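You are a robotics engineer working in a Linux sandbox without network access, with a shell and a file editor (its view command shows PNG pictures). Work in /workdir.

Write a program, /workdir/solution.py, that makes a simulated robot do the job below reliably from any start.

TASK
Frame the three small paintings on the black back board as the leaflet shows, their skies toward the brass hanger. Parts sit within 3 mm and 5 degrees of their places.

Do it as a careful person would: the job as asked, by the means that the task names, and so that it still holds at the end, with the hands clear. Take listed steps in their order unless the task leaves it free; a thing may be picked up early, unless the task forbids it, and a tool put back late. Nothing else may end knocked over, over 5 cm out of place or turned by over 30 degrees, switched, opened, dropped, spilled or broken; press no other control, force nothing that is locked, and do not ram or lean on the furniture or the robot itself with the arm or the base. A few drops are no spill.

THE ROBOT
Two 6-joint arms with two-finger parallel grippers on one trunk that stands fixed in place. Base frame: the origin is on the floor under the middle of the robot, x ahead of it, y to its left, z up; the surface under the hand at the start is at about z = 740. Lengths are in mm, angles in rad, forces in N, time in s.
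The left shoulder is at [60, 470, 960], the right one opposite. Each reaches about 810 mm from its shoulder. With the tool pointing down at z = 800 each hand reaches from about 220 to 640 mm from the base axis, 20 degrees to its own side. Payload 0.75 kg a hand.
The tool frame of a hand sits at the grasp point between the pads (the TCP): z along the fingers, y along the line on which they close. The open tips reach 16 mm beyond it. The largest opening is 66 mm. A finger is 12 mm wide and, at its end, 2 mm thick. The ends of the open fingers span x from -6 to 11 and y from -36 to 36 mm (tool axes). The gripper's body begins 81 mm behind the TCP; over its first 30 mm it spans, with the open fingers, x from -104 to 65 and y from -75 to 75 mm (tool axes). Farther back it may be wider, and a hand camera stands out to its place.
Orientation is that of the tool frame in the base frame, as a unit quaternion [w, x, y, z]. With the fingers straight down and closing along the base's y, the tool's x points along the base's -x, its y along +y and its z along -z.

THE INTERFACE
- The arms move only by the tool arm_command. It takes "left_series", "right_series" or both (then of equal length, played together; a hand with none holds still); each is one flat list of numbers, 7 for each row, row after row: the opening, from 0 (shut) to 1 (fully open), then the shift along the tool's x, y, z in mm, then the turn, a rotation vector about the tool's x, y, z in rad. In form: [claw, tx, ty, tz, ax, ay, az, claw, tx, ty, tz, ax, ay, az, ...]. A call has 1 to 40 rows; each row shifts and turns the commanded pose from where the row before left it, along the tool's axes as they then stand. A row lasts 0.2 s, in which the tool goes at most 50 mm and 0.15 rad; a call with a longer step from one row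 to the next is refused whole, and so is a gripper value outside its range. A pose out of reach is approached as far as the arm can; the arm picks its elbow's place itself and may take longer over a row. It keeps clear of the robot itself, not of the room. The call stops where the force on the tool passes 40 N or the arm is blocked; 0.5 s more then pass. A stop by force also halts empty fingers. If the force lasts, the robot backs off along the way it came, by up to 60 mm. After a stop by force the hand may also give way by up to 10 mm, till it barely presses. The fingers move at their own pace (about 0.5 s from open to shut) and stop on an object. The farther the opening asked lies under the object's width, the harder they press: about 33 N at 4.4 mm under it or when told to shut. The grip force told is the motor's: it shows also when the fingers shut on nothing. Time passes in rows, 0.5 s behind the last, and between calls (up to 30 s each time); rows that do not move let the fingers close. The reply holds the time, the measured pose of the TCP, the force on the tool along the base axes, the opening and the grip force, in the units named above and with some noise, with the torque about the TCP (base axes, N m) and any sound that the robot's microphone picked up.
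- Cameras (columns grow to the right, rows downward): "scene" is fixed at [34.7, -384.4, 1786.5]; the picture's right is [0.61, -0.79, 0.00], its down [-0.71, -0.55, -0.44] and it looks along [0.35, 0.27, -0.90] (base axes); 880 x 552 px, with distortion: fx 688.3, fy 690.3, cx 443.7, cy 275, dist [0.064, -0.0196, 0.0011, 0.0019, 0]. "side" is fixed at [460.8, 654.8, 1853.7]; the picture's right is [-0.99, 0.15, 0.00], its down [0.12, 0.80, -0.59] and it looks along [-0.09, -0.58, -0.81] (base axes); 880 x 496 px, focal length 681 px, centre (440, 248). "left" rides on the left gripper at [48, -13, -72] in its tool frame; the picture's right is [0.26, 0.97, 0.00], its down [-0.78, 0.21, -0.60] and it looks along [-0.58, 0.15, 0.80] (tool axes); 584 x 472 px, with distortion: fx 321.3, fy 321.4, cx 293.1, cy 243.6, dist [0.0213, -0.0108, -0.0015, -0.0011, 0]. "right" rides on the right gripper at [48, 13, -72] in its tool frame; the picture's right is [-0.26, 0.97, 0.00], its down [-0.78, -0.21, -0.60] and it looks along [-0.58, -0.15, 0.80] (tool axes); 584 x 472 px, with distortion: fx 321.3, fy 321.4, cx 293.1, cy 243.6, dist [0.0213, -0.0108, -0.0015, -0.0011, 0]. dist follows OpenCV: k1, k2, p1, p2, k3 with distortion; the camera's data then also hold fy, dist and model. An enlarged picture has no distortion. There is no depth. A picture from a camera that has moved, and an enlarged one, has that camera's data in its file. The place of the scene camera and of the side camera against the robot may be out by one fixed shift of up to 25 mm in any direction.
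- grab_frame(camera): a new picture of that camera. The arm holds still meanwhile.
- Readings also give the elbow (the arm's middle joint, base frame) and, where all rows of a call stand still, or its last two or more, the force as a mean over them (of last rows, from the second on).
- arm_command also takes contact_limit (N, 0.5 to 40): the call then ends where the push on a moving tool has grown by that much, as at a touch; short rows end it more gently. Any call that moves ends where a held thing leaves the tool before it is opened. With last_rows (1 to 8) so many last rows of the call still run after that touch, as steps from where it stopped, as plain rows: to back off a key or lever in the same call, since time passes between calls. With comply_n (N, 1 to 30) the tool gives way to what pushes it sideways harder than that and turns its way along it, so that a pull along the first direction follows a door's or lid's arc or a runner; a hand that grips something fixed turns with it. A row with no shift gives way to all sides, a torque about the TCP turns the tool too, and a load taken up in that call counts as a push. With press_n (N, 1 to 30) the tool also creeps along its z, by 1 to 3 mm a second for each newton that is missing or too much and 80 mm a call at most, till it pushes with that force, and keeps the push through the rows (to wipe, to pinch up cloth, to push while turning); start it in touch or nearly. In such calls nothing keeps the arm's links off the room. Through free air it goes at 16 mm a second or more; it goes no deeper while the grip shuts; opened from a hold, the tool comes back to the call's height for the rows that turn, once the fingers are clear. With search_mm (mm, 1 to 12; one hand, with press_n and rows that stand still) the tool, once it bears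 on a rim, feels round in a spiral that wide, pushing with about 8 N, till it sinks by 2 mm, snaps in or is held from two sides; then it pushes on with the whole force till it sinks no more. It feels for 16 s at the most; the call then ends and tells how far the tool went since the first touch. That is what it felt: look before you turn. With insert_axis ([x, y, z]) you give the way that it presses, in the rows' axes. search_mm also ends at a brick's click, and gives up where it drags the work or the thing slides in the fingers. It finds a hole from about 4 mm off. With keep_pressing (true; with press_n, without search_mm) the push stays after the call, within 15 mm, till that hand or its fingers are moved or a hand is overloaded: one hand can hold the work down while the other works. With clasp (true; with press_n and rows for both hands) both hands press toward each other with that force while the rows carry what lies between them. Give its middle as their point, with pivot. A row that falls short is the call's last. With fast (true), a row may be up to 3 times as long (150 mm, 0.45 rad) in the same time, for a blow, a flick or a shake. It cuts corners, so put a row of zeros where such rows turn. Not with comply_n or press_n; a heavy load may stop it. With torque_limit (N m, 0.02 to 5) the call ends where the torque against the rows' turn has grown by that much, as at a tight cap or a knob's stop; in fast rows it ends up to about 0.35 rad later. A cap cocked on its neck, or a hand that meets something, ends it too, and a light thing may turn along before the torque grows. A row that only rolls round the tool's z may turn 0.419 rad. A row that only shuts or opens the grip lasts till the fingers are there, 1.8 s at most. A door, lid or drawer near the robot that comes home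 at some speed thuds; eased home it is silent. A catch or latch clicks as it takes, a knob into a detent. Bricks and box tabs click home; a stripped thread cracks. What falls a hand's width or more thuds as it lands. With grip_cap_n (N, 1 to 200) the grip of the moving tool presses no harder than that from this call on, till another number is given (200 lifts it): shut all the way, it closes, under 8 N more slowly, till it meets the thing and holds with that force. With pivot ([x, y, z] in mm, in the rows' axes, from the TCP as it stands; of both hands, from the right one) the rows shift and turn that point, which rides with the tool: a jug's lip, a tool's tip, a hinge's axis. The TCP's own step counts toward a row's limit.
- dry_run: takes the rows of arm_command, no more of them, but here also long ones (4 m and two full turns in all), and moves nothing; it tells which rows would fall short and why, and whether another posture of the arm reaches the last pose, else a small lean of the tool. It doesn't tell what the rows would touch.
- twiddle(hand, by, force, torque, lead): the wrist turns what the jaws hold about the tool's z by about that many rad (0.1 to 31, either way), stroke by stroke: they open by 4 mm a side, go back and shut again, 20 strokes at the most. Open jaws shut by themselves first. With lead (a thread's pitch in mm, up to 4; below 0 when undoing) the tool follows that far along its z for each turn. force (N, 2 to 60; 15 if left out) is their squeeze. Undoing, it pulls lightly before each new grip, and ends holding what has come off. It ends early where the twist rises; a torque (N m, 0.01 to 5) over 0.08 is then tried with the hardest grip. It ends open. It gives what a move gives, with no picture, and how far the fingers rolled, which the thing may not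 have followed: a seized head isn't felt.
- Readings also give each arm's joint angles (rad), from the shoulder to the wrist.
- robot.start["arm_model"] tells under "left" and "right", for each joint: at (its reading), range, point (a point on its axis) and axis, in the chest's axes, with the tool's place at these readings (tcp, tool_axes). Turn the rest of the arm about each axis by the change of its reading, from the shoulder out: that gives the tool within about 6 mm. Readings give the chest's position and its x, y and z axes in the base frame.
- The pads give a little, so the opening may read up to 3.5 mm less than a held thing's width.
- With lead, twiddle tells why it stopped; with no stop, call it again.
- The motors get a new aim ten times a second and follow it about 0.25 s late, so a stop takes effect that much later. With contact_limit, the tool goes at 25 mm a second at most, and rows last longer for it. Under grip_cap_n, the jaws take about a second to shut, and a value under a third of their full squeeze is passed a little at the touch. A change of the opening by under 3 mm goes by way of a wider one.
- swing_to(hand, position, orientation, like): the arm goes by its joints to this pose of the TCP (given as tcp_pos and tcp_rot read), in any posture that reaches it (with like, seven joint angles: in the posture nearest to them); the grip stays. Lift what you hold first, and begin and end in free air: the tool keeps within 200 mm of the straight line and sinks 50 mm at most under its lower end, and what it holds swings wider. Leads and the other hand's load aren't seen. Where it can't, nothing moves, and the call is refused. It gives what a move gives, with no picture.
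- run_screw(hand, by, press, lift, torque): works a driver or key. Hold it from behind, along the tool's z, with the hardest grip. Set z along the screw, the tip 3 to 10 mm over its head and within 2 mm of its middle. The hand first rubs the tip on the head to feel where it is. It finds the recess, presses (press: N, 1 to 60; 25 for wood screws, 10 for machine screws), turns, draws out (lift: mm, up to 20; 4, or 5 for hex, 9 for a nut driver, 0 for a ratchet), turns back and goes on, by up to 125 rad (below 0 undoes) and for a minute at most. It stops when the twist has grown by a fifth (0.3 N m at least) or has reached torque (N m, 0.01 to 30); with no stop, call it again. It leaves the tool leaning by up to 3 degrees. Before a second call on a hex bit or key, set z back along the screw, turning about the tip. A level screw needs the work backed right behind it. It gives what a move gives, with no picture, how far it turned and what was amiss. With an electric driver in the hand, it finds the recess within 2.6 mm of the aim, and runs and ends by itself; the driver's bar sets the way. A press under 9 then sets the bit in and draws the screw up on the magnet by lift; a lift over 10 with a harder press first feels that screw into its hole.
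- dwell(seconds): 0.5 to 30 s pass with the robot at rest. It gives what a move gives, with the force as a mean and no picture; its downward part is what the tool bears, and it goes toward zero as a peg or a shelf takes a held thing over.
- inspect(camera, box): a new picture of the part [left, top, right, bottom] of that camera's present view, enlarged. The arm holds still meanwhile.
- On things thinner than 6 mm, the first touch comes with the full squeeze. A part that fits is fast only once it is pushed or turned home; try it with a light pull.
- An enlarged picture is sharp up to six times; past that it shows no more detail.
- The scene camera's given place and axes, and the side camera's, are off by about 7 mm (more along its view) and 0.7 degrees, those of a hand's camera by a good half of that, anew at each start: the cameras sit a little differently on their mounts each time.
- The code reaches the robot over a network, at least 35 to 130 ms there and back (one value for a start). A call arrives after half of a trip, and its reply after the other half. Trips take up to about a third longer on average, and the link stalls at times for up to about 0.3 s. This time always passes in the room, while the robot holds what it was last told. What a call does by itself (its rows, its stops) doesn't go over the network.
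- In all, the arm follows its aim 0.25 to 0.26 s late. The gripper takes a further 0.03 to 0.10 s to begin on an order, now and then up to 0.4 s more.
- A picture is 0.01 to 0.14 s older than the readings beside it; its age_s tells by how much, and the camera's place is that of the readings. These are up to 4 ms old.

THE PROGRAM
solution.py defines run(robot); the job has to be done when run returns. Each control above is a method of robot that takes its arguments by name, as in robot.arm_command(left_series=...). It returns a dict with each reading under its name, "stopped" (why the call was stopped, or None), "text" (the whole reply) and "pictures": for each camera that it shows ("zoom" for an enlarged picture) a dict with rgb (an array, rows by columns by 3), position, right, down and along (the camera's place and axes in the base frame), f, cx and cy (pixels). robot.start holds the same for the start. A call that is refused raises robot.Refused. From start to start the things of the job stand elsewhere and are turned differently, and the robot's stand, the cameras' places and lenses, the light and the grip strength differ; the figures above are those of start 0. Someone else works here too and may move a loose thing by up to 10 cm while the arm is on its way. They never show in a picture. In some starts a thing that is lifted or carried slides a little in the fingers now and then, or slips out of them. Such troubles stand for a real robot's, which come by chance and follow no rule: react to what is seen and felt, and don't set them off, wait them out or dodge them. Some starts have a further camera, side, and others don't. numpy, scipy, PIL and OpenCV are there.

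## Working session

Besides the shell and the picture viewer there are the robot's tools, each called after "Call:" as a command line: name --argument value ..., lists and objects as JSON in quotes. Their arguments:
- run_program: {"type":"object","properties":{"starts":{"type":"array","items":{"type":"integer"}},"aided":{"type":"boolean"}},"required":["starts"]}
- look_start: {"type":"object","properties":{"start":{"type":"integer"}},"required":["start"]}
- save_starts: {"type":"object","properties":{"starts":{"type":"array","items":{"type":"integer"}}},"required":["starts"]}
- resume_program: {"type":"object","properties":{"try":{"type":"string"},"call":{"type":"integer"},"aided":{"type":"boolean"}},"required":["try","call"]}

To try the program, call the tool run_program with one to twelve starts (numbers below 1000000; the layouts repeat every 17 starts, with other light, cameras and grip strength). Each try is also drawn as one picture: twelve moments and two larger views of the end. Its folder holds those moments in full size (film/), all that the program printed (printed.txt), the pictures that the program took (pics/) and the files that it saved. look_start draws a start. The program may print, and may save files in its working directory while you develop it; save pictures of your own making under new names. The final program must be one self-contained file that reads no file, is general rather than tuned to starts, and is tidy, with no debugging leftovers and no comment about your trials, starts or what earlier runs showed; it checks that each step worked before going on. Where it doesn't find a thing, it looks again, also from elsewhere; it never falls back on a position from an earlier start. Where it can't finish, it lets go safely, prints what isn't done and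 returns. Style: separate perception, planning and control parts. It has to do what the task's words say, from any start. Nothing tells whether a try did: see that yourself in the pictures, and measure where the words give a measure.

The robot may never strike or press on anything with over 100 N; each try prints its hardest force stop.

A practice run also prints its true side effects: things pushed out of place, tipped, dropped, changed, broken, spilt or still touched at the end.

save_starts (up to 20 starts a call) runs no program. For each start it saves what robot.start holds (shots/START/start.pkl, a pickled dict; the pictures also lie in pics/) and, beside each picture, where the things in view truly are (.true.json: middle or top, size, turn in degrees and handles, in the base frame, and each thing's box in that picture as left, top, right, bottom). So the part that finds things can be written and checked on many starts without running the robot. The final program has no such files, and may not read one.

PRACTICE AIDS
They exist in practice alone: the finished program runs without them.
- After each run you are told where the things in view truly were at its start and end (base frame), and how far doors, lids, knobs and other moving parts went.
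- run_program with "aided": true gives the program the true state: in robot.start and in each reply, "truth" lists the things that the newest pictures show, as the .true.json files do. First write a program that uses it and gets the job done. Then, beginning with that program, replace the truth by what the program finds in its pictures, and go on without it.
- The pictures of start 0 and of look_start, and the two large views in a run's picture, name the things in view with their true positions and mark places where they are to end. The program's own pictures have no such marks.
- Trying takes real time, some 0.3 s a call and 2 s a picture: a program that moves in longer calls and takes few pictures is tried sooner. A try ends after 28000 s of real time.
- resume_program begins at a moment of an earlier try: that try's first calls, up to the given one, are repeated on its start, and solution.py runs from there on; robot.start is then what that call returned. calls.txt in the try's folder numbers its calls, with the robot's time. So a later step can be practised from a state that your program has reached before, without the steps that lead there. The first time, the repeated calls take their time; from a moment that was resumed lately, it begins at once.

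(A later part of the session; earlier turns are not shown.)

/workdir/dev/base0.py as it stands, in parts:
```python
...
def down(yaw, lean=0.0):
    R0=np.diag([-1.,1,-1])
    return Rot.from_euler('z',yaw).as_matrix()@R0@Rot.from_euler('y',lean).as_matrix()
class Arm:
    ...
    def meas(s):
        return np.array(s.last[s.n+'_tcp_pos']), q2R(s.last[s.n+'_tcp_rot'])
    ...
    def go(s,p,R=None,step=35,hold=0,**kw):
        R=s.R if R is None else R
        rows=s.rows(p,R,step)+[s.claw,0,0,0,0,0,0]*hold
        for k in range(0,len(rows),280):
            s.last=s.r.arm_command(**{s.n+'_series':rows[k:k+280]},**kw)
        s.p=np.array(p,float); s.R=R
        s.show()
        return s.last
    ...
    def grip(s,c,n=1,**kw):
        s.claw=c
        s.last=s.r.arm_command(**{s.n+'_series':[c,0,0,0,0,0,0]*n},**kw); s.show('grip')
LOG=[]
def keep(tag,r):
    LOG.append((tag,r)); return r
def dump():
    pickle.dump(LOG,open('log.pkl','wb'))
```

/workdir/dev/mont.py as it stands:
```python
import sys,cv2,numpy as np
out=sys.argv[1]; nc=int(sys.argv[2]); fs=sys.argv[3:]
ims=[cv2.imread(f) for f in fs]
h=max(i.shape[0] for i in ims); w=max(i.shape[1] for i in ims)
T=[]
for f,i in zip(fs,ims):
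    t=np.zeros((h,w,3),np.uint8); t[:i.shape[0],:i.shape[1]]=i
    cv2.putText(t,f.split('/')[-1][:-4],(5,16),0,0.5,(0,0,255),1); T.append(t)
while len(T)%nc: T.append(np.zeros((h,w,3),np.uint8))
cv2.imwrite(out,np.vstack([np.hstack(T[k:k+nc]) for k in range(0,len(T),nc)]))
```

View /workdir/v/a.png

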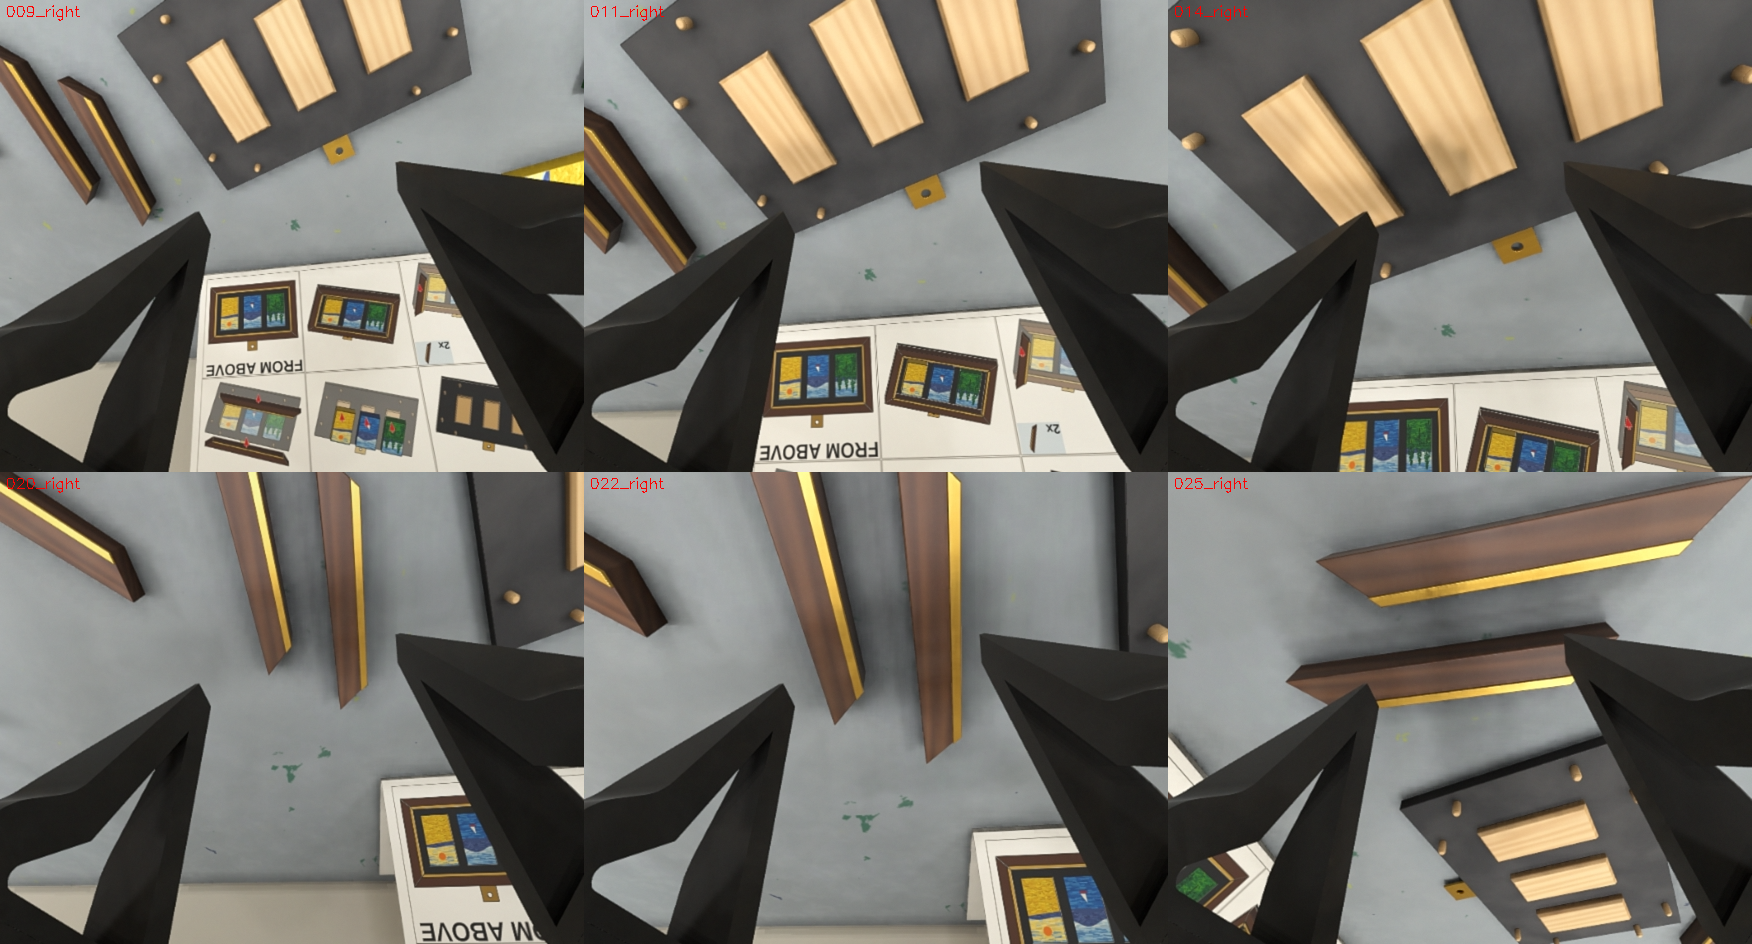

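```bash
cd /workdir; pip list 2>/dev/null | head -40; which gcc cc g++; cat > dev/k0.py <<'E'
import pickle,numpy as np
from scipy.spatial.transform import Rotation as Rot
np.set_printoptions(precision=3,suppress=True,linewidth=200)
for i in (0,5,14):
  s=pickle.load(open(f'shots/{i}/start.pkl','rb'))
  for a in ('left','right'):
    m=s['arm_model'][a]; P=np.array(m['point']); A=np.array(m['axis']); at=m['at']
    T=np.eye(4)
    Ts=[]
    for j in range(7):
        Ts.append(T.copy())
        if np.linalg.norm(A[j])>0:
            R=Rot.from_rotvec(-at[j]*A[j]/np.linalg.norm(A[j])).as_matrix(); M=np.eye(4); M[:3,:3]=R; M[:3,3]=P[j]-R@P[j]; T=T@M
    print(i,a)
    for j in range(7): print('  ',Ts[j][:3,:3]@P[j]+Ts[j][:3,3],Ts[j][:3,:3]@A[j])
    print('  tcp',T[:3,:3]@m['tcp']+T[:3,3], (T[:3,:3]@np.array(m['tool_axes']).T).T.ravel())
E
python3 dev/k0.py
```

```text
0 left
   [ 60.  470.  -48.1] [ 0.  0. -1.]
   [ 60. 470.   0.] [0. 1. 0.]
   [ 60. 470.   0.] [0. 0. 0.]
   [119.535 469.981 300.022] [0. 1. 0.]
   [119.557 469.999 499.955] [ 0. -0. -1.]
   [119.541 469.961 600.019] [0. 1. 0.]
   [119.559 469.945 704.736] [-0.  0. -1.]
  tcp [119.469 469.996 799.751] [ 1.    -0.001  0.001  0.001  1.     0.    -0.001 -0.     1.   ]
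0 right
   [  60. -470.  -48.] [0. 0. 1.]
   [  60. -470.    0.] [0. 1. 0.]
   [  60. -470.    0.] [0. 0. 0.]
   [ 119.567 -470.032  299.961] [ 0.  1. -0.]
   [ 119.547 -469.989  499.974] [0. 0. 1.]
   [ 119.487 -470.036  599.996] [ 0.  1. -0.]
   [ 119.534 -469.93   704.812] [0. 0. 1.]
  tcp [ 119.378 -469.932  799.723] [ 1.     0.001  0.001 -0.001  1.    -0.    -0.001  0.     1.   ]
5 left
   [ 60.  470.  -48.1] [ 0.  0. -1.]
   [ 60. 470.   0.] [-0.  1.  0.]
   [ 60. 470.   0.] [0. 0. 0.]
   [119.588 469.977 300.052] [-0.  1.  0.]
   [119.646 469.995 499.971] [-0.  0. -1.]
   [119.682 469.948 600.013] [-0.  1. -0.]
   [119.751 470.018 704.733] [-0.  0. -1.]
  tcp [119.637 469.95  799.747] [ 1.    -0.001  0.001  0.001  1.    -0.    -0.001 -0.     1.   ]
5 right
   [  60. -470.  -48.] [0. 0. 1.]
   [  60. -470.   -0.] [0. 1. 0.]
   [  60. -470.   -0.] [0. 0. 0.]
   [ 119.542 -469.955  300.022] [0. 1. 0.]
   [ 119.51  -469.998  499.997] [-0. -0.  1.]
   [ 119.498 -469.988  600.022] [ 0.  1. -0.]
   [ 119.508 -469.97   704.736] [-0.  0.  1.]
  tcp [ 119.401 -470.     799.747] [ 1.     0.001  0.001 -0.001  1.    -0.    -0.001  0.     1.   ]
14 left
   [ 60.  470.  -48.1] [ 0.  0. -1.]
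   [ 60. 470.   0.] [0. 1. 0.]
   [ 60. 470.   0.] [0. 0. 0.]
   [119.575 469.976 300.03 ] [ 0.  1. -0.]
   [119.563 470.    500.017] [ 0. -0. -1.]
   [119.566 470.006 599.941] [0. 1. 0.]
   [119.527 469.96  704.67 ] [-0.  0. -1.]
  tcp [119.457 470.005 799.696] [ 1.    -0.001  0.001  0.001  1.     0.    -0.001  0.     1.   ]
14 right
   [  60. -470.  -48.] [0. 0. 1.]
   [  60. -470.    0.] [0. 1. 0.]
   [  60. -470.    0.] [0. 0. 0.]
   [ 119.55  -470.027  299.988] [0. 1. 0.]
   [ 119.522 -470.03   500.016] [-0.  0.  1.]
   [ 119.507 -470.031  600.029] [ 0.  1. -0.]
   [ 119.537 -470.036  704.842] [-0. -0.  1.]
  tcp [ 119.443 -469.99   799.852] [ 1.     0.001  0.001 -0.001  1.     0.    -0.001 -0.     1.   ]which: no gcc in (/usr/local/sbin:/usr/local/bin:/usr/sbin:/usr/bin:/sbin:/bin)
which: no cc in (/usr/local/sbin:/usr/local/bin:/usr/sbin:/usr/bin:/sbin:/bin)
which: no g++ in (/usr/local/sbin:/usr/local/bin:/usr/sbin:/usr/bin:/sbin:/bin)
```

```bash
cd /workdir; cat > dev/reach0.py <<'E'
import json,glob,numpy as np
S={'L':np.array([60,470.]),'R':np.array([60,-470.])}
def lean(p,ax,arm,off=0):
    best=99
    for sg in (1,-1):
        for th in range(0,70):
            w=p+sg*ax*(200*np.sin(np.radians(th))+off); z=760+200*np.cos(np.radians(th))-960
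            if np.hypot(np.linalg.norm(w-S[arm]),z)<595: best=min(best,th); break
    return best
for i in range(17):
    T={}
    for f in glob.glob(f'shots/{i}/pics/*.true.json'):
        for t in json.load(open(f))['things']: T[(t['name'],tuple(t['centre']))]=t
    o=[]
    for k,t in sorted(T.items()):
        p=np.array(t['centre'][:2]); y=np.radians(t['yaw']); ex=np.array([np.cos(y),np.sin(y)]); ey=np.array([-ex[1],ex[0]])
        if 'painting' in k[0]: o.append(f"{k[0][:3]} {lean(p,ey,'L',15)}")
        if 'moulding' in k[0]: o.append(f"{k[0][:3]} {lean(p,ex,'R',20)}/{lean(p,ex,'L',20)}")
        if 'board' in k[0]:
            c=p-13*ey
            sl=[(c+ex*d,ey) for d in (-64,0,64)]+[(c+ey*d,ex) for d in (-72,72)]+[(c+ex*d,ey) for d in (-121,121)]
            o.append('slots(L/R) '+' '.join(f"{lean(a,b,'L',10):2d}/{lean(a,b,'R',10):2d}" for a,b in sl))
    print(f'{i:2d}',' | '.join(o))
E
python3 dev/reach0.py
```

```text
 0 slots(L/R) 99/ 0 99/ 0 99/ 0 28/ 0 40/ 0  0/ 0 99/ 0 | fie 8 | for 0 | lak 0 | lon 0/0 | lon 0/99 | sho 0/99 | sho 0/99
 1 slots(L/R) 26/ 0 63/ 0 99/12 99/ 0 24/17 11/ 0 99/41 | fie 0 | for 7 | lak 0 | lon 0/0 | lon 0/99 | sho 0/99 | sho 0/99
 2 slots(L/R) 33/ 0 99/ 0 99/ 0 24/ 0 99/ 0  4/ 0 99/ 0 | fie 0 | for 0 | lak 0 | lon 0/22 | lon 0/99 | sho 0/99 | sho 41/99
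 3 slots(L/R) 40/99 18/32  4/ 4  0/57 99/ 5 99/99  0/ 0 | fie 0 | for 0 | lak 0 | lon 0/0 | lon 0/99 | sho 0/99 | sho 0/99
 4 slots(L/R) 28/99 42/ 3 99/ 0 41/ 0 99/13 20/99 99/ 0 | fie 0 | for 0 | lak 0 | lon 0/30 | lon 0/99 | sho 0/99 | sho 0/99
 5 slots(L/R) 99/ 0 99/ 0 99/99 99/ 0 99/ 0 99/ 0 99/99 | fie 14 | for 7 | lak 0 | lon 26/17 | lon 0/99 | sho 0/99 | sho 0/99
 6 slots(L/R) 17/24 99/ 6 99/ 0 15/ 0 99/99  0/60 99/ 0 | fie 0 | for 0 | lak 0 | lon 0/0 | lon 0/99 | sho 0/55 | sho 0/99
 7 slots(L/R) 14/99 33/24 99/ 0 11/ 1 99/48  3/99 99/ 0 | fie 13 | for 0 | lak 0 | lon 0/0 | lon 0/99 | sho 0/99 | sho 0/99
 8 slots(L/R) 30/18 99/ 1 99/ 0 23/ 0 99/99  5/41 99/ 0 | fie 0 | for 0 | lak 0 | lon 0/4 | lon 0/99 | sho 0/99 | sho 0/99
 9 slots(L/R) 26/ 4 99/ 0 99/ 0 23/ 0 99/ 4  9/35 99/ 0 | fie 0 | for 0 | lak 0 | lon 0/0 | lon 0/99 | sho 0/36 | sho 0/99
10 slots(L/R) 32/ 9 99/ 0 99/ 0 24/ 0 99/26  6/28 99/ 0 | fie 61 | for 0 | lak 0 | lon 0/2 | lon 0/99 | sho 0/99 | sho 0/99
11 slots(L/R) 44/ 0 61/ 0 99/23 99/ 0 99/ 0 37/ 0 99/99 | fie 39 | for 0 | lak 0 | lon 0/0 | lon 0/99 | sho 0/99 | sho 0/99
12 slots(L/R)  0/ 0  7/10 24/38 99/ 0  0/40  0/ 0 52/99 | fie 0 | for 2 | lak 0 | lon 0/0 | lon 0/99 | sho 0/99 | sho 0/99
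13 slots(L/R) 99/99 27/23  8/ 2  5/99 99/ 1 99/99  0/ 0 | fie 0 | for 1 | lak 0 | lon 0/2 | lon 0/99 | sho 0/99 | sho 0/99
14 slots(L/R) 38/13 99/33 99/99 99/10 28/99 11/ 1 99/99 | fie 99 | for 99 | lak 0 | lon 0/4 | lon 0/99 | sho 0/99 | sho 0/99
15 slots(L/R)  3/12 99/ 0 99/ 0 10/ 0 33/99  0/28 99/ 0 | fie 0 | for 0 | lak 0 | lon 0/0 | lon 0/99 | sho 0/99 | sho 0/99
16 slots(L/R) 35/ 0 99/ 0 99/ 0 20/ 0 42/15  0/ 7 99/ 0 | fie 0 | for 0 | lak 0 | lon 0/0 | lon 0/99 | sho 0/99 | sho 0/99
```

```bash
cd /workdir; cat > dev/util.py <<'E'
import pickle,numpy as np,cv2,json,glob
from scipy.spatial.transform import Rotation as Rot
np.set_printoptions(precision=2,suppress=True,linewidth=200)
def loadpic(path):
    d=json.load(open(path.replace('.png','.json')))
    d['rgb']=cv2.imread(path)[:,:,::-1].copy(); return d
class Cam:
    def __init__(s,d):
        s.rgb=d['rgb']; R=np.array([d['right'],d['down'],d['along']],float).T
        u,_,v=np.linalg.svd(R); s.R=u@v; s.p=np.array(d['position'],float)
        s.K=np.array([[d['f'],0,d['cx']],[0,d.get('fy',d['f']),d['cy']],[0,0,1.]]); s.dist=np.array(d.get('dist',np.zeros(5)),float)
    def proj(s,P):
        Q=(np.asarray(P,float).reshape(-1,3)-s.p)@s.R
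        return cv2.projectPoints(Q,np.zeros(3),np.zeros(3),s.K,s.dist)[0].reshape(-1,2)
    def ray(s,uv):
        n=cv2.undistortPoints(np.asarray(uv,float).reshape(-1,1,2),s.K,s.dist).reshape(-1,2)
        return np.c_[n,np.ones(len(n))]@s.R.T
    def onplane(s,uv,z):
        r=s.ray(uv); return s.p+r*((z-s.p[2])/r[:,2])[:,None]
def Rz(a): return Rot.from_euler('z',a).as_matrix()
E
cat > dev/g0.py <<'E'
from util import *
c=Cam(loadpic('../runs/003_start0/pics/006_zoom.png'))
B=np.array([433,-134,0]);R=Rz(np.radians(-70))
def loc(uv,z): return (c.onplane(uv,z)-B)@R
print('corners',loc([(250,208),(445,129),(612,377),(402,472)],750))
print('blocks',loc([(325,221),(422,182),(443,214),(346,257),(365,287),(462,246),(486,282),(388,326),(406,357),(507,313),(531,351),(431,397)],753))
print('pins',loc([(304,194),(403,154),(460,172),(287,244),(567,332),(555,387),(386,413),(449,435)],752))
print('hanger',loc([(282,337),(314,324),(330,352),(298,366),(303,346)],743))
E
cd dev; python3 g0.py; cd ..; python3 - <<'E'
import cv2
a=cv2.imread('runs/003_start0/pics/005_zoom.png'); b=cv2.imread('runs/003_start0/pics/007_zoom.png')
print(a.shape,b.shape)
E
python3 dev/mont.py v/a.png 2 runs/003_start0/pics/005_zoom.png runs/003_start0/pics/007_zoom.png
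```

```text
corners [[ 143.03   52.49  750.  ]
 [ 141.97 -116.83  750.  ]
 [-126.73 -113.14  750.  ]
 [-124.31   55.38  750.  ]]
blocks [[101.18   7.96 753.  ]
 [ 99.75 -74.79 753.  ]
 [ 63.58 -74.46 753.  ]
 [ 62.13   8.86 753.  ]
 [ 29.91   8.62 753.  ]
 [ 29.08 -72.8  753.  ]
 [ -9.61 -72.7  753.  ]
 [-10.23   9.4  753.  ]
 [-41.17  10.18 753.  ]
 [-42.17 -72.84 753.  ]
 [-80.4  -71.89 753.  ]
 [-80.62  10.06 753.  ]]
pins [[ 133.98   10.57  752.  ]
 [ 133.22  -75.    752.  ]
 [  95.16 -105.81  752.  ]
 [  95.71   42.52  752.  ]
 [ -77.83 -103.56  752.  ]
 [-115.46  -72.15  752.  ]
 [ -76.6    44.02  752.  ]
 [-114.48   13.23  752.  ]]
hanger [[ 25.23  79.79 743.  ]
 [ 24.47  54.11 743.  ]
 [ -4.    54.48 743.  ]
 [ -3.9   80.24 743.  ]
 [ 10.42  69.59 743.  ]]
(548, 880, 3) (496, 880, 3)
```

View /workdir/v/a.png

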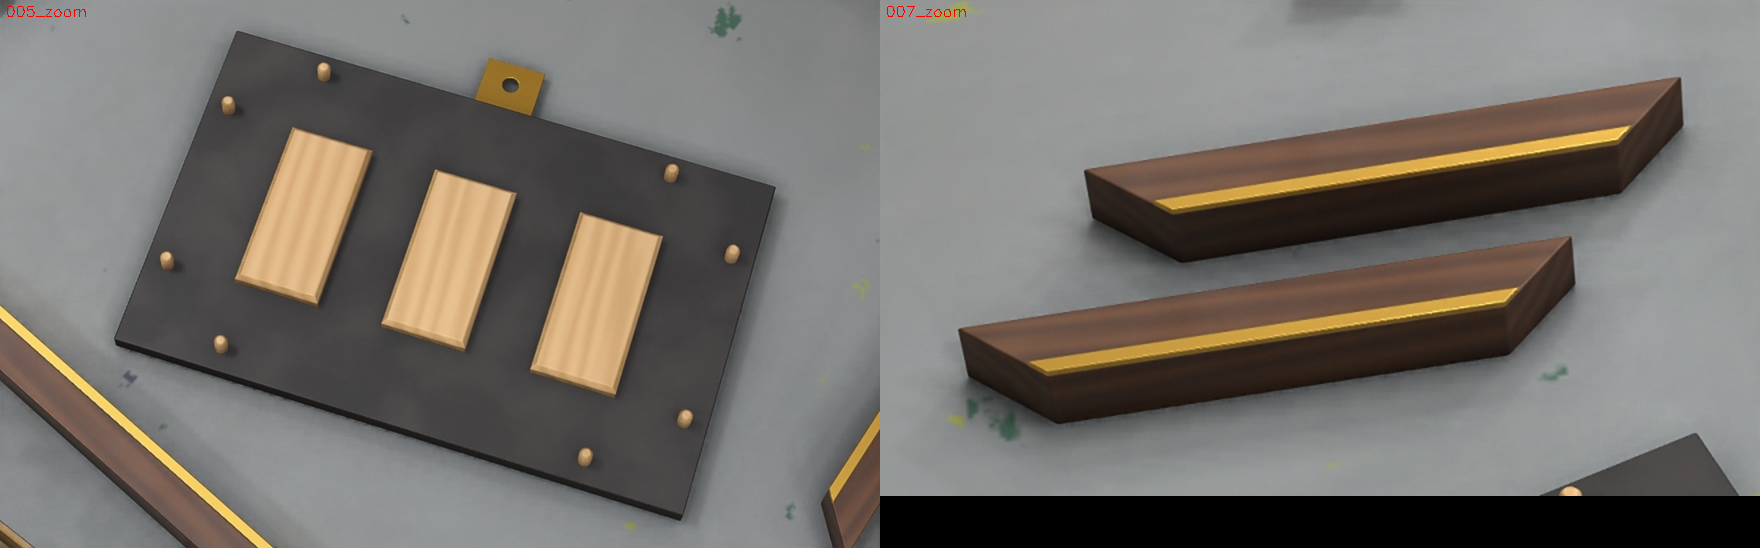

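```bash
cd /workdir; cat > dev/g1.py <<'E'
from util import *
log=pickle.load(open('../runs/003_start0/log.pkl','rb'))
R=Rz(np.radians(-70)); B=np.array([433,-134,0])+R@[0,-13,0]
H=[r for t,r in log if t=='h']
def pnp(r,pts,uv):
    c=Cam(r['pictures']['right']); P=np.array(pts,float)@R.T+B
    ok,rv,tv=cv2.solvePnP(P,np.array(uv,float),c.K,c.dist,Rot.from_matrix(c.R.T).as_rotvec(),-c.R.T@c.p,True)
    Rc=Rot.from_rotvec(rv.ravel()).as_matrix().T; pc=-Rc@tv.ravel()
    tcp=np.array(r['right_tcp_pos']); t2=pc+Rc@c.R.T@(tcp-c.p)
    print('cam err',pc-c.p,'rot',np.degrees(Rot.from_matrix(Rc@c.R.T).as_rotvec()),'tcp err',t2-tcp)
    c.R=Rc;c.p=pc; print(np.abs(c.proj(P)-uv).max())
pnp(H[0],[(133,84,748),(133,-84,748),(-133,84,748),(89,-40,754),(89,40,754),(51,40,754),(19,40,754),(-19,40,754),(-51,40,754),(-89,40,754)],[(228,190),(117,36),(471,74),(187,62),(238,142),(270,125),(299,111),(336,93),(368,74),(412,52)])
pnp(H[1],[(133,-84,748),(-133,84,748),(89,-40,754),(89,40,754),(51,40,754),(19,40,754),(-19,40,754),(-51,40,754),(-89,40,754)],np.array([(620,44),(1105,102),(720,81),(793,183),(836,163),(873,147),(923,123),(968,101),(1029,71)])-[584,0])
for i in range(0,17):
    pass
ims=[]
for i in (0,1,2,3,4,5):
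    ims.append(np.vstack([cv2.imread(f'../shots/{i}/pics/000_{a}.png')[130:290,140:440] for a in ('left','right')]))
cv2.imwrite('../v/a.png',np.hstack(ims))
E
cd dev; python3 g1.py
```

```text
Traceback (most recent call last):
  File "/workdir/dev/g1.py", line 12, in <module>
    pnp(H[0],[(133,84,748),(133,-84,748),(-133,84,748),(89,-40,754),(89,40,754),(51,40,754),(19,40,754),(-19,40,754),(-51,40,754),(-89,40,754)],[(228,190),(117,36),(471,74),(187,62),(238,142),(270,125),(299,111),(336,93),(368,74),(412,52)])
    ~~~^^^^^^^^^^^^^^^^^^^^^^^^^^^^^^^^^^^^^^^^^^^^^^^^^^^^^^^^^^^^^^^^^^^^^^^^^^^^^^^^^^^^^^^^^^^^^^^^^^^^^^^^^^^^^^^^^^^^^^^^^^^^^^^^^^^^^^^^^^^^^^^^^^^^^^^^^^^^^^^^^^^^^^^^^^^^^^^^^^^^^^^^^^^^^^^^^^^^^^^^^^^^^^^^^^^^^^^^^^^^^^^^^^^^^^^^^
  File "/workdir/dev/g1.py", line 9, in pnp
    tcp=np.array(r['right_tcp_pos']); t2=pc+Rc@c.R.T@(tcp-c.p)
                 ~^^^^^^^^^^^^^^^^^
KeyError: 'right_tcp_pos'
```

View /workdir/v/a.png

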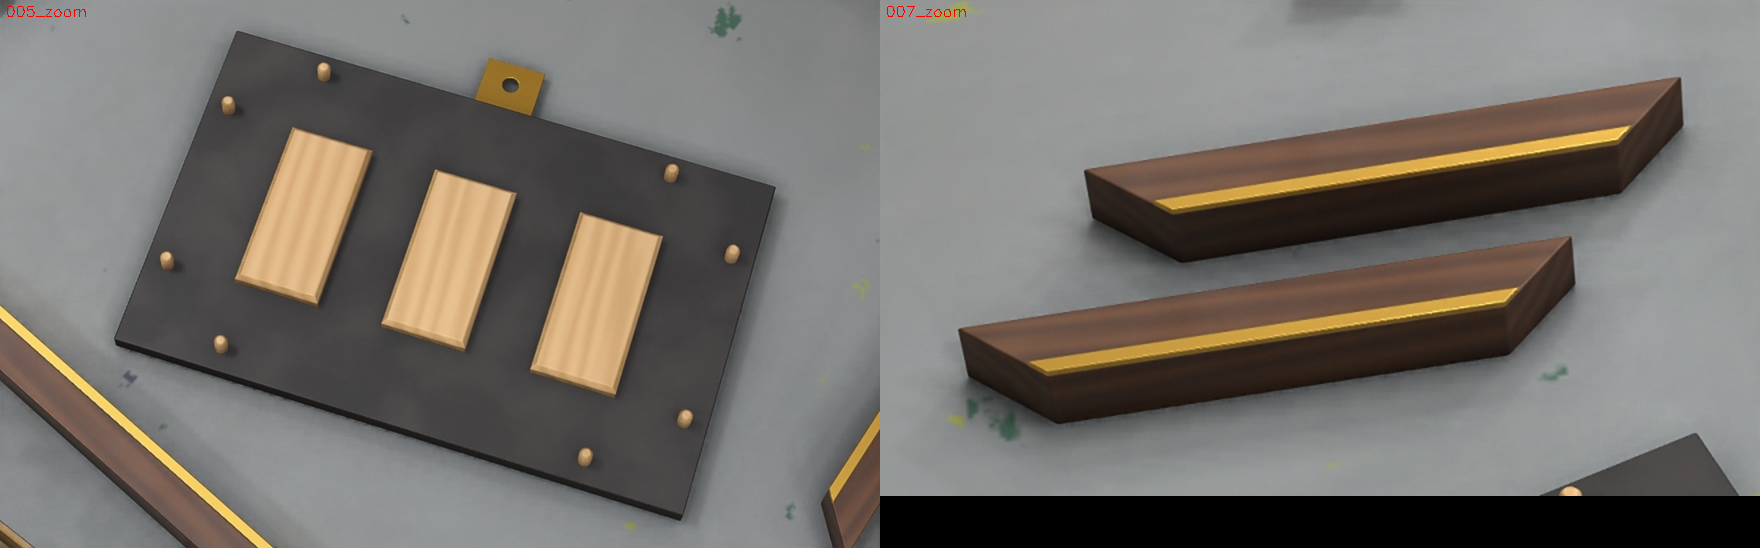

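```bash
cd /workdir/dev; python3 - <<'E'
from util import *
log=pickle.load(open('../runs/003_start0/log.pkl','rb'))
print({k:(v if k not in('pictures','truth') else '') for k,v in log[-1][1].items()})
np.set_printoptions(precision=4)
for a in ('left','right'):
  M=[];P=[]
  for i in range(17):
    s=pickle.load(open(f'../shots/{i}/start.pkl','rb')); c=Cam(s['pictures'][a]); q=s[a+'_tcp_rot']; R=Rot.from_quat([*q[1:],q[0]]).as_matrix()
    M.append(R.T@c.R); P.append(R.T@(c.p-s[a+'_tcp_pos']))
    if a=='left': print(i,c.K.ravel()[[0,2,4,5]],c.dist)
  print(a,np.mean(P,0),np.std(P,0),np.mean(M,0).T, np.std(M,0).max(), Rot.from_matrix(np.mean(M,0)).as_rotvec())
E
sed -i "s/tcp=np.array(r\['right_tcp_pos'\])/tcp=c.p+c.R@(np.array([[-0.26,0.97,0],[-0.78,-0.21,-0.6],[-0.58,-0.15,0.8]])@[-48,-13,72])/" g1.py; python3 g1.py
```

```text
{'stopped': None, 'text': 'taken', 'taken': '', 'truth': '', 'pictures': ''}
0 [321.3 293.1 321.4 243.6] [ 0.0213 -0.0108 -0.0015 -0.0011  0.    ]
1 [321.3 293.1 321.4 243.6] [ 0.0213 -0.0108 -0.0015 -0.0011  0.    ]
2 [321.3 293.1 321.4 243.6] [ 0.0213 -0.0108 -0.0015 -0.0011  0.    ]
3 [321.3 293.1 321.4 243.6] [ 0.0213 -0.0108 -0.0015 -0.0011  0.    ]
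4 [321.3 293.1 321.4 243.6] [ 0.0213 -0.0108 -0.0015 -0.0011  0.    ]
5 [321.3 293.1 321.4 243.6] [ 0.0213 -0.0108 -0.0015 -0.0011  0.    ]
6 [321.3 293.1 321.4 243.6] [ 0.0213 -0.0108 -0.0015 -0.0011  0.    ]
7 [321.3 293.1 321.4 243.6] [ 0.0213 -0.0108 -0.0015 -0.0011  0.    ]
8 [321.3 293.1 321.4 243.6] [ 0.0213 -0.0108 -0.0015 -0.0011  0.    ]
9 [321.3 293.1 321.4 243.6] [ 0.0213 -0.0108 -0.0015 -0.0011  0.    ]
10 [321.3 293.1 321.4 243.6] [ 0.0213 -0.0108 -0.0015 -0.0011  0.    ]
11 [321.3 293.1 321.4 243.6] [ 0.0213 -0.0108 -0.0015 -0.0011  0.    ]
12 [321.3 293.1 321.4 243.6] [ 0.0213 -0.0108 -0.0015 -0.0011  0.    ]
13 [321.3 293.1 321.4 243.6] [ 0.0213 -0.0108 -0.0015 -0.0011  0.    ]
14 [321.3 293.1 321.4 243.6] [ 0.0213 -0.0108 -0.0015 -0.0011  0.    ]
15 [321.3 293.1 321.4 243.6] [ 0.0213 -0.0108 -0.0015 -0.0011  0.    ]
16 [321.3 293.1 321.4 243.6] [ 0.0213 -0.0108 -0.0015 -0.0011  0.    ]
left [ 48.427  -12.7717 -73.3697] [0.2709 0.2805 0.2201] [[ 0.2561  0.9666 -0.0005]
 [-0.7758  0.2052 -0.5967]
 [-0.5767  0.1532  0.8025]] 0.0011961456353059684 [-0.5441 -0.418   1.2643]
right [ 48.2105  12.8698 -72.8285] [0.4359 0.5216 0.1286] [[-0.2566  0.9665  0.0001]
 [-0.7758 -0.2058 -0.5964]
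 [-0.5764 -0.1531  0.8027]] 0.001382953337475914 [-0.4477 -0.5824  1.7598]
cam err [-14.19  -4.42   0.57] rot [-2.14 -2.29  7.55] tcp err [-9.96 -0.42  2.99]
1.5077505843922268
cam err [-7.16 -5.03  2.35] rot [-1.93 -1.11  8.32] tcp err [-4.34 -0.14  3.65]
1.284094947256392
```

View /workdir/v/a.png

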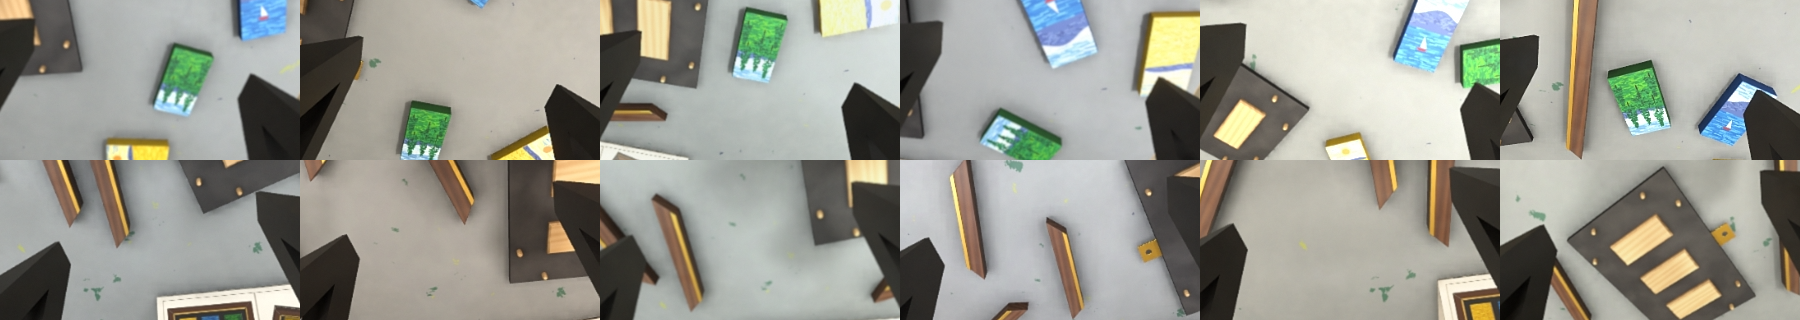

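```bash
cd /workdir; cat >> dev/base0.py <<'E'
def Ry(a): return Rot.from_euler('y',a).as_matrix()
def Rz(a): return Rot.from_euler('z',a).as_matrix()
UP=np.hypot(59.55,300); UPA=np.arctan2(59.55,300)
def fk(side,q):
    s=-1 if side=='left' else 1
    R=Rz(s*q[0])@Ry(q[1]); p=np.array([60,-470*s,960.])+R@[59.55,0,300]
    R=R@Ry(q[2]); p=p+R@[0,0,300]; R=R@Rz(s*q[3])@Ry(q[4])@Rz(s*q[5])
    return p+R@[0,0,199.75],R
def ik(side,p,R):
    s=-1 if side=='left' else 1
    w=p-199.75*R[:,2]-np.array([60,-470*s,960.])
    a=np.arctan2(w[1],w[0]); r=np.hypot(w[0],w[1]); d=np.linalg.norm(w)
    e=np.arccos(np.clip((d*d-UP*UP-300*300)/(2*UP*300),-1,1))
    sh=np.arctan2(r,w[2])-np.arctan2(300*np.sin(e),UP+300*np.cos(e))
    q1=sh-UPA; q2=e+UPA
    M=(Rz(a)@Ry(q1+q2)).T@R
    return np.array([s*a,q1,q2,s*np.arctan2(M[1,2],M[0,2]),np.arccos(M[2,2]),s*np.arctan2(M[2,1],-M[2,0])])
def box_at(pic,P,half):
    d=np.array(P)-pic['position']; x=d@pic['right'];y=d@pic['down'];z=d@pic['along']
    u=pic['cx']+pic['f']*x/z; v=pic['cy']+pic['f']*y/z; h=half*pic['f']/z
    return [float(u-h*1.6),float(v-h),float(u+h*1.6),float(v+h)]
E
cat dev/base0.py > solution.py; cat >> solution.py <<'E'
def run(robot):
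    L=Arm(robot,'left'); R=Arm(robot,'right')
    keep('start',robot.start)
    L.go([330,450,1050],down(0))
    print(robot.dry_run(right_series=[1,0,0,10,0,0,0])['text'])
    print(robot.dry_run(right_series=[1,-400,0,10,0,0,0])['text'])
    def jl(tag):
        qc=ik('right',R.p,R.R); qm=ik('right',*R.meas())
        print('   J',tag,np.round(1000*(qm-qc),1), np.round(qm,3))
        LOG.append(('j',(tag,R.p.copy(),R.R.copy(),R.last)))
    R.go([480,-520,900],down(0)); jl('a')
    for c in (1,0.8,0.6,0.33,0.0):
        R.grip(c,3); keep('f',(R.last,robot.grab_frame(camera='right')))
        if c in(1,0.33): keep('fz',(R.last,robot.inspect(camera='right',box=[150,100,450,300])))
    R.grip(1)
    sc=robot.start['pictures']['scene']
    P=np.array([480,-300,1100.]); v=sc['position']-P; v/=np.linalg.norm(v)
    z=np.array([1,0.2,0.]); z-=v*(z@v); z/=np.linalg.norm(z)
    R.go([430,-330,1050],down(0))
    for x in (-v,np.cross(z,v)):
        Rm=np.c_[x,np.cross(z,x),z]
        R.go(P,Rm); jl('side')
        keep('g',(R.last,robot.inspect(camera='scene',box=box_at(sc,P-70*z,125))))
        keep('g',(R.last,robot.inspect(camera='scene',box=box_at(sc,P-25*z,52))))
    R.go([430,-330,1050],down(0))
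    R.go([450,-200,860],down(0),hold=2); jl('0')
    for ax in range(3):
        for d in [2]*7+[-2]*10+[2]*3:
            p=R.p.copy(); p[ax]+=d; R.go(p); jl(f'ax{ax}')
    for d in [1]*3+[-1]*6+[1]*3:
        R.go(R.p,Rz(np.radians(d*.5))@R.R); jl('yaw')
    dump()
E
```

```text
(no output)
```

Call:
run_program --starts '[0]'

```text
start 0: the program ran to its end; ended at 96 s after 98 calls; force stops 0; side effects: none; picture: runs/004_start0/film.png
truly, at the start (base frame, mm): back board middle [433.0, -134.0, 750.0], turned -70.0 degrees; forest painting middle [433.0, 148.0, 749.0], turned -90.0 degrees; lake painting middle [300.0, 201.0, 749.0], turned 118.0 degrees; field painting middle [579.0, 124.0, 749.0], turned -167.0 degrees; long frame moulding middle [258.0, -86.0, 751.0], turned -94.0 degrees; long frame moulding middle [384.0, -575.0, 751.0], turned 48.0 degrees; short frame moulding middle [495.0, -344.0, 751.0], turned 3.0 degrees; short frame moulding middle [459.0, -398.0, 751.0], turned 4.0 degrees; leaflet middle [769.0, -97.0, 873.0], turned -88.0 degrees
truly, at the end (base frame, mm): back board middle [433.0, -134.0, 750.0], turned -70.0 degrees; forest painting middle [433.0, 148.0, 749.0], turned -90.0 degrees; lake painting middle [300.0, 201.0, 749.0], turned 118.0 degrees; field painting middle [579.0, 124.0, 749.0], turned -167.0 degrees; long frame moulding middle [258.0, -86.0, 751.0], turned -94.0 degrees; long frame moulding middle [384.0, -575.0, 751.0], turned 48.0 degrees; short frame moulding middle [495.0, -344.0, 751.0], turned 3.0 degrees; short frame moulding middle [459.0, -398.0, 751.0], turned 4.0 degrees; leaflet middle [769.0, -97.0, 873.0], turned -88.0 degrees
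4, -2.1, 0.0] w 66.3 0.0 None []
   J ax2 [-0.8  4.3 -5.  -1.8  1.8 -0. ] [ 0.6   0.54  1.48 -0.    1.13  0.61]
 right t 86.1 cmd [ 450. -200.  860.] err [ 0.5 -0.2 -0.7] rot [-0.23  0.23 -0.16] F [-3.9, -2.2, -0.2] w 66.3 0.0 None []
   J yaw [-0.5  5.4 -6.8 -1.1  7.   2.7] [ 0.6   0.54  1.48 -0.    1.13  0.6 ]
 right t 87.1 cmd [ 450. -200.  860.] err [ 0.9  0.1 -0.6] rot [-0.12  0.11 -0.2 ] F [-2.7, -1.2, -0.2] w 66.3 0.0 None []
   J yaw [-0.7  5.  -6.6 -0.6  4.4  3. ] [ 0.6   0.54  1.48 -0.    1.13  0.59]
 right t 87.9 cmd [ 450. -200.  860.] err [ 0.9  0.1 -0.6] rot [-0.12  0.11 -0.47] F [3.4, 2.1, 0.6] w 66.3 0.1 None []
   J yaw [-0.7  5.  -6.6 -0.6  4.4  7.8] [ 0.6   0.54  1.48 -0.    1.13  0.59]
 right t 88.8 cmd [ 450. -200.  860.] err [ 0.2 -0.3 -0.5] rot [-0.23  0.34  0.26] F [-2.8, -2.3, -0.2] w 66.3 0.1 None []
   J yaw [-0.8  5.2 -7.2  0.   9.2 -5.3] [0.6  0.54 1.48 0.   1.14 0.58]
 right t 89.6 cmd [ 450. -200.  860.] err [ 0.5 -0.1 -0.5] rot [-0.23  0.23  0.53] F [-0.2, -0.1, 0.0] w 66.3 0.0 None []
   J yaw [-0.3  5.2 -7.3 -1.2  7.6 -9.1] [ 0.6   0.54  1.48 -0.    1.14  0.59]
 right t 90.6 cmd [ 450. -200.  860.] err [ 1.   0.  -0.6] rot [-0.11 -0.    0.23] F [3.1, 2.6, 0.6] w 66.3 0.2 None []
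   J yaw [-0.5  4.1 -5.  -1.8  2.  -3.7] [ 0.6   0.54  1.48 -0.    1.13  0.6 ]
 right t 91.4 cmd [ 450. -200.  860.] err [ 0.6 -0.4 -0.7] rot [-0.23  0.23  0.5 ] F [-3.0, -2.7, -0.3] w 66.3 0.0 None []
   J yaw [-1.   5.3 -6.6 -1.1  6.9 -9.2] [ 0.6   0.54  1.48 -0.    1.13  0.6 ]
 right t 92.3 cmd [ 450. -200.  860.] err [ 1.3  0.2 -0.7] rot [0.  0.  0.2] F [3.4, 1.8, 0.2] w 66.3 0.0 None []
   J yaw [-1.2  4.7 -5.6  0.   0.9 -4.7] [0.6  0.54 1.48 0.   1.13 0.62]
 right t 93.2 cmd [ 450. -200.  860.] err [ 0.5 -0.2 -0.8] rot [-0.23  0.23  0.47] F [-3.1, -2.4, -1.0] w 66.3 0.1 None []
   J yaw [-0.5  5.5 -6.7 -1.1  6.8 -8.3] [ 0.6   0.54  1.48 -0.    1.13  0.62]
 right t 94.0 cmd [ 450. -200.  860.] err [ 0.6 -0.2 -0.7] rot [-0.23  0.23 -0.03] F [-1.9, -1.3, 0.3] w 66.3 0.1 None []
   J yaw [-0.7  5.6 -7.3 -1.1  7.2  0.3] [ 0.6   0.54  1.48 -0.    1.14  0.62]
 right t 94.8 cmd [ 450. -200.  860.] err [ 0.  -0.5 -0.7] rot [-0.34  0.35 -0.3 ] F [-3.7, -3.0, -0.3] w 66.3 0.1 None []
   J yaw [-0.3  5.3 -6.7 -1.6  9.7  5.7] [ 0.6   0.54  1.48 -0.    1.14  0.62]
 right t 95.7 cmd [ 450. -200.  860.] err [ 0.3 -0.3 -0.6] rot [-0.23  0.34 -0.23] F [-0.1, -0.4, 0.5] w 66.3 0.1 None []
   J yaw [-0.9  5.6 -7.5  0.1  9.2  3. ] [0.6  0.54 1.48 0.   1.14 0.61]
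```

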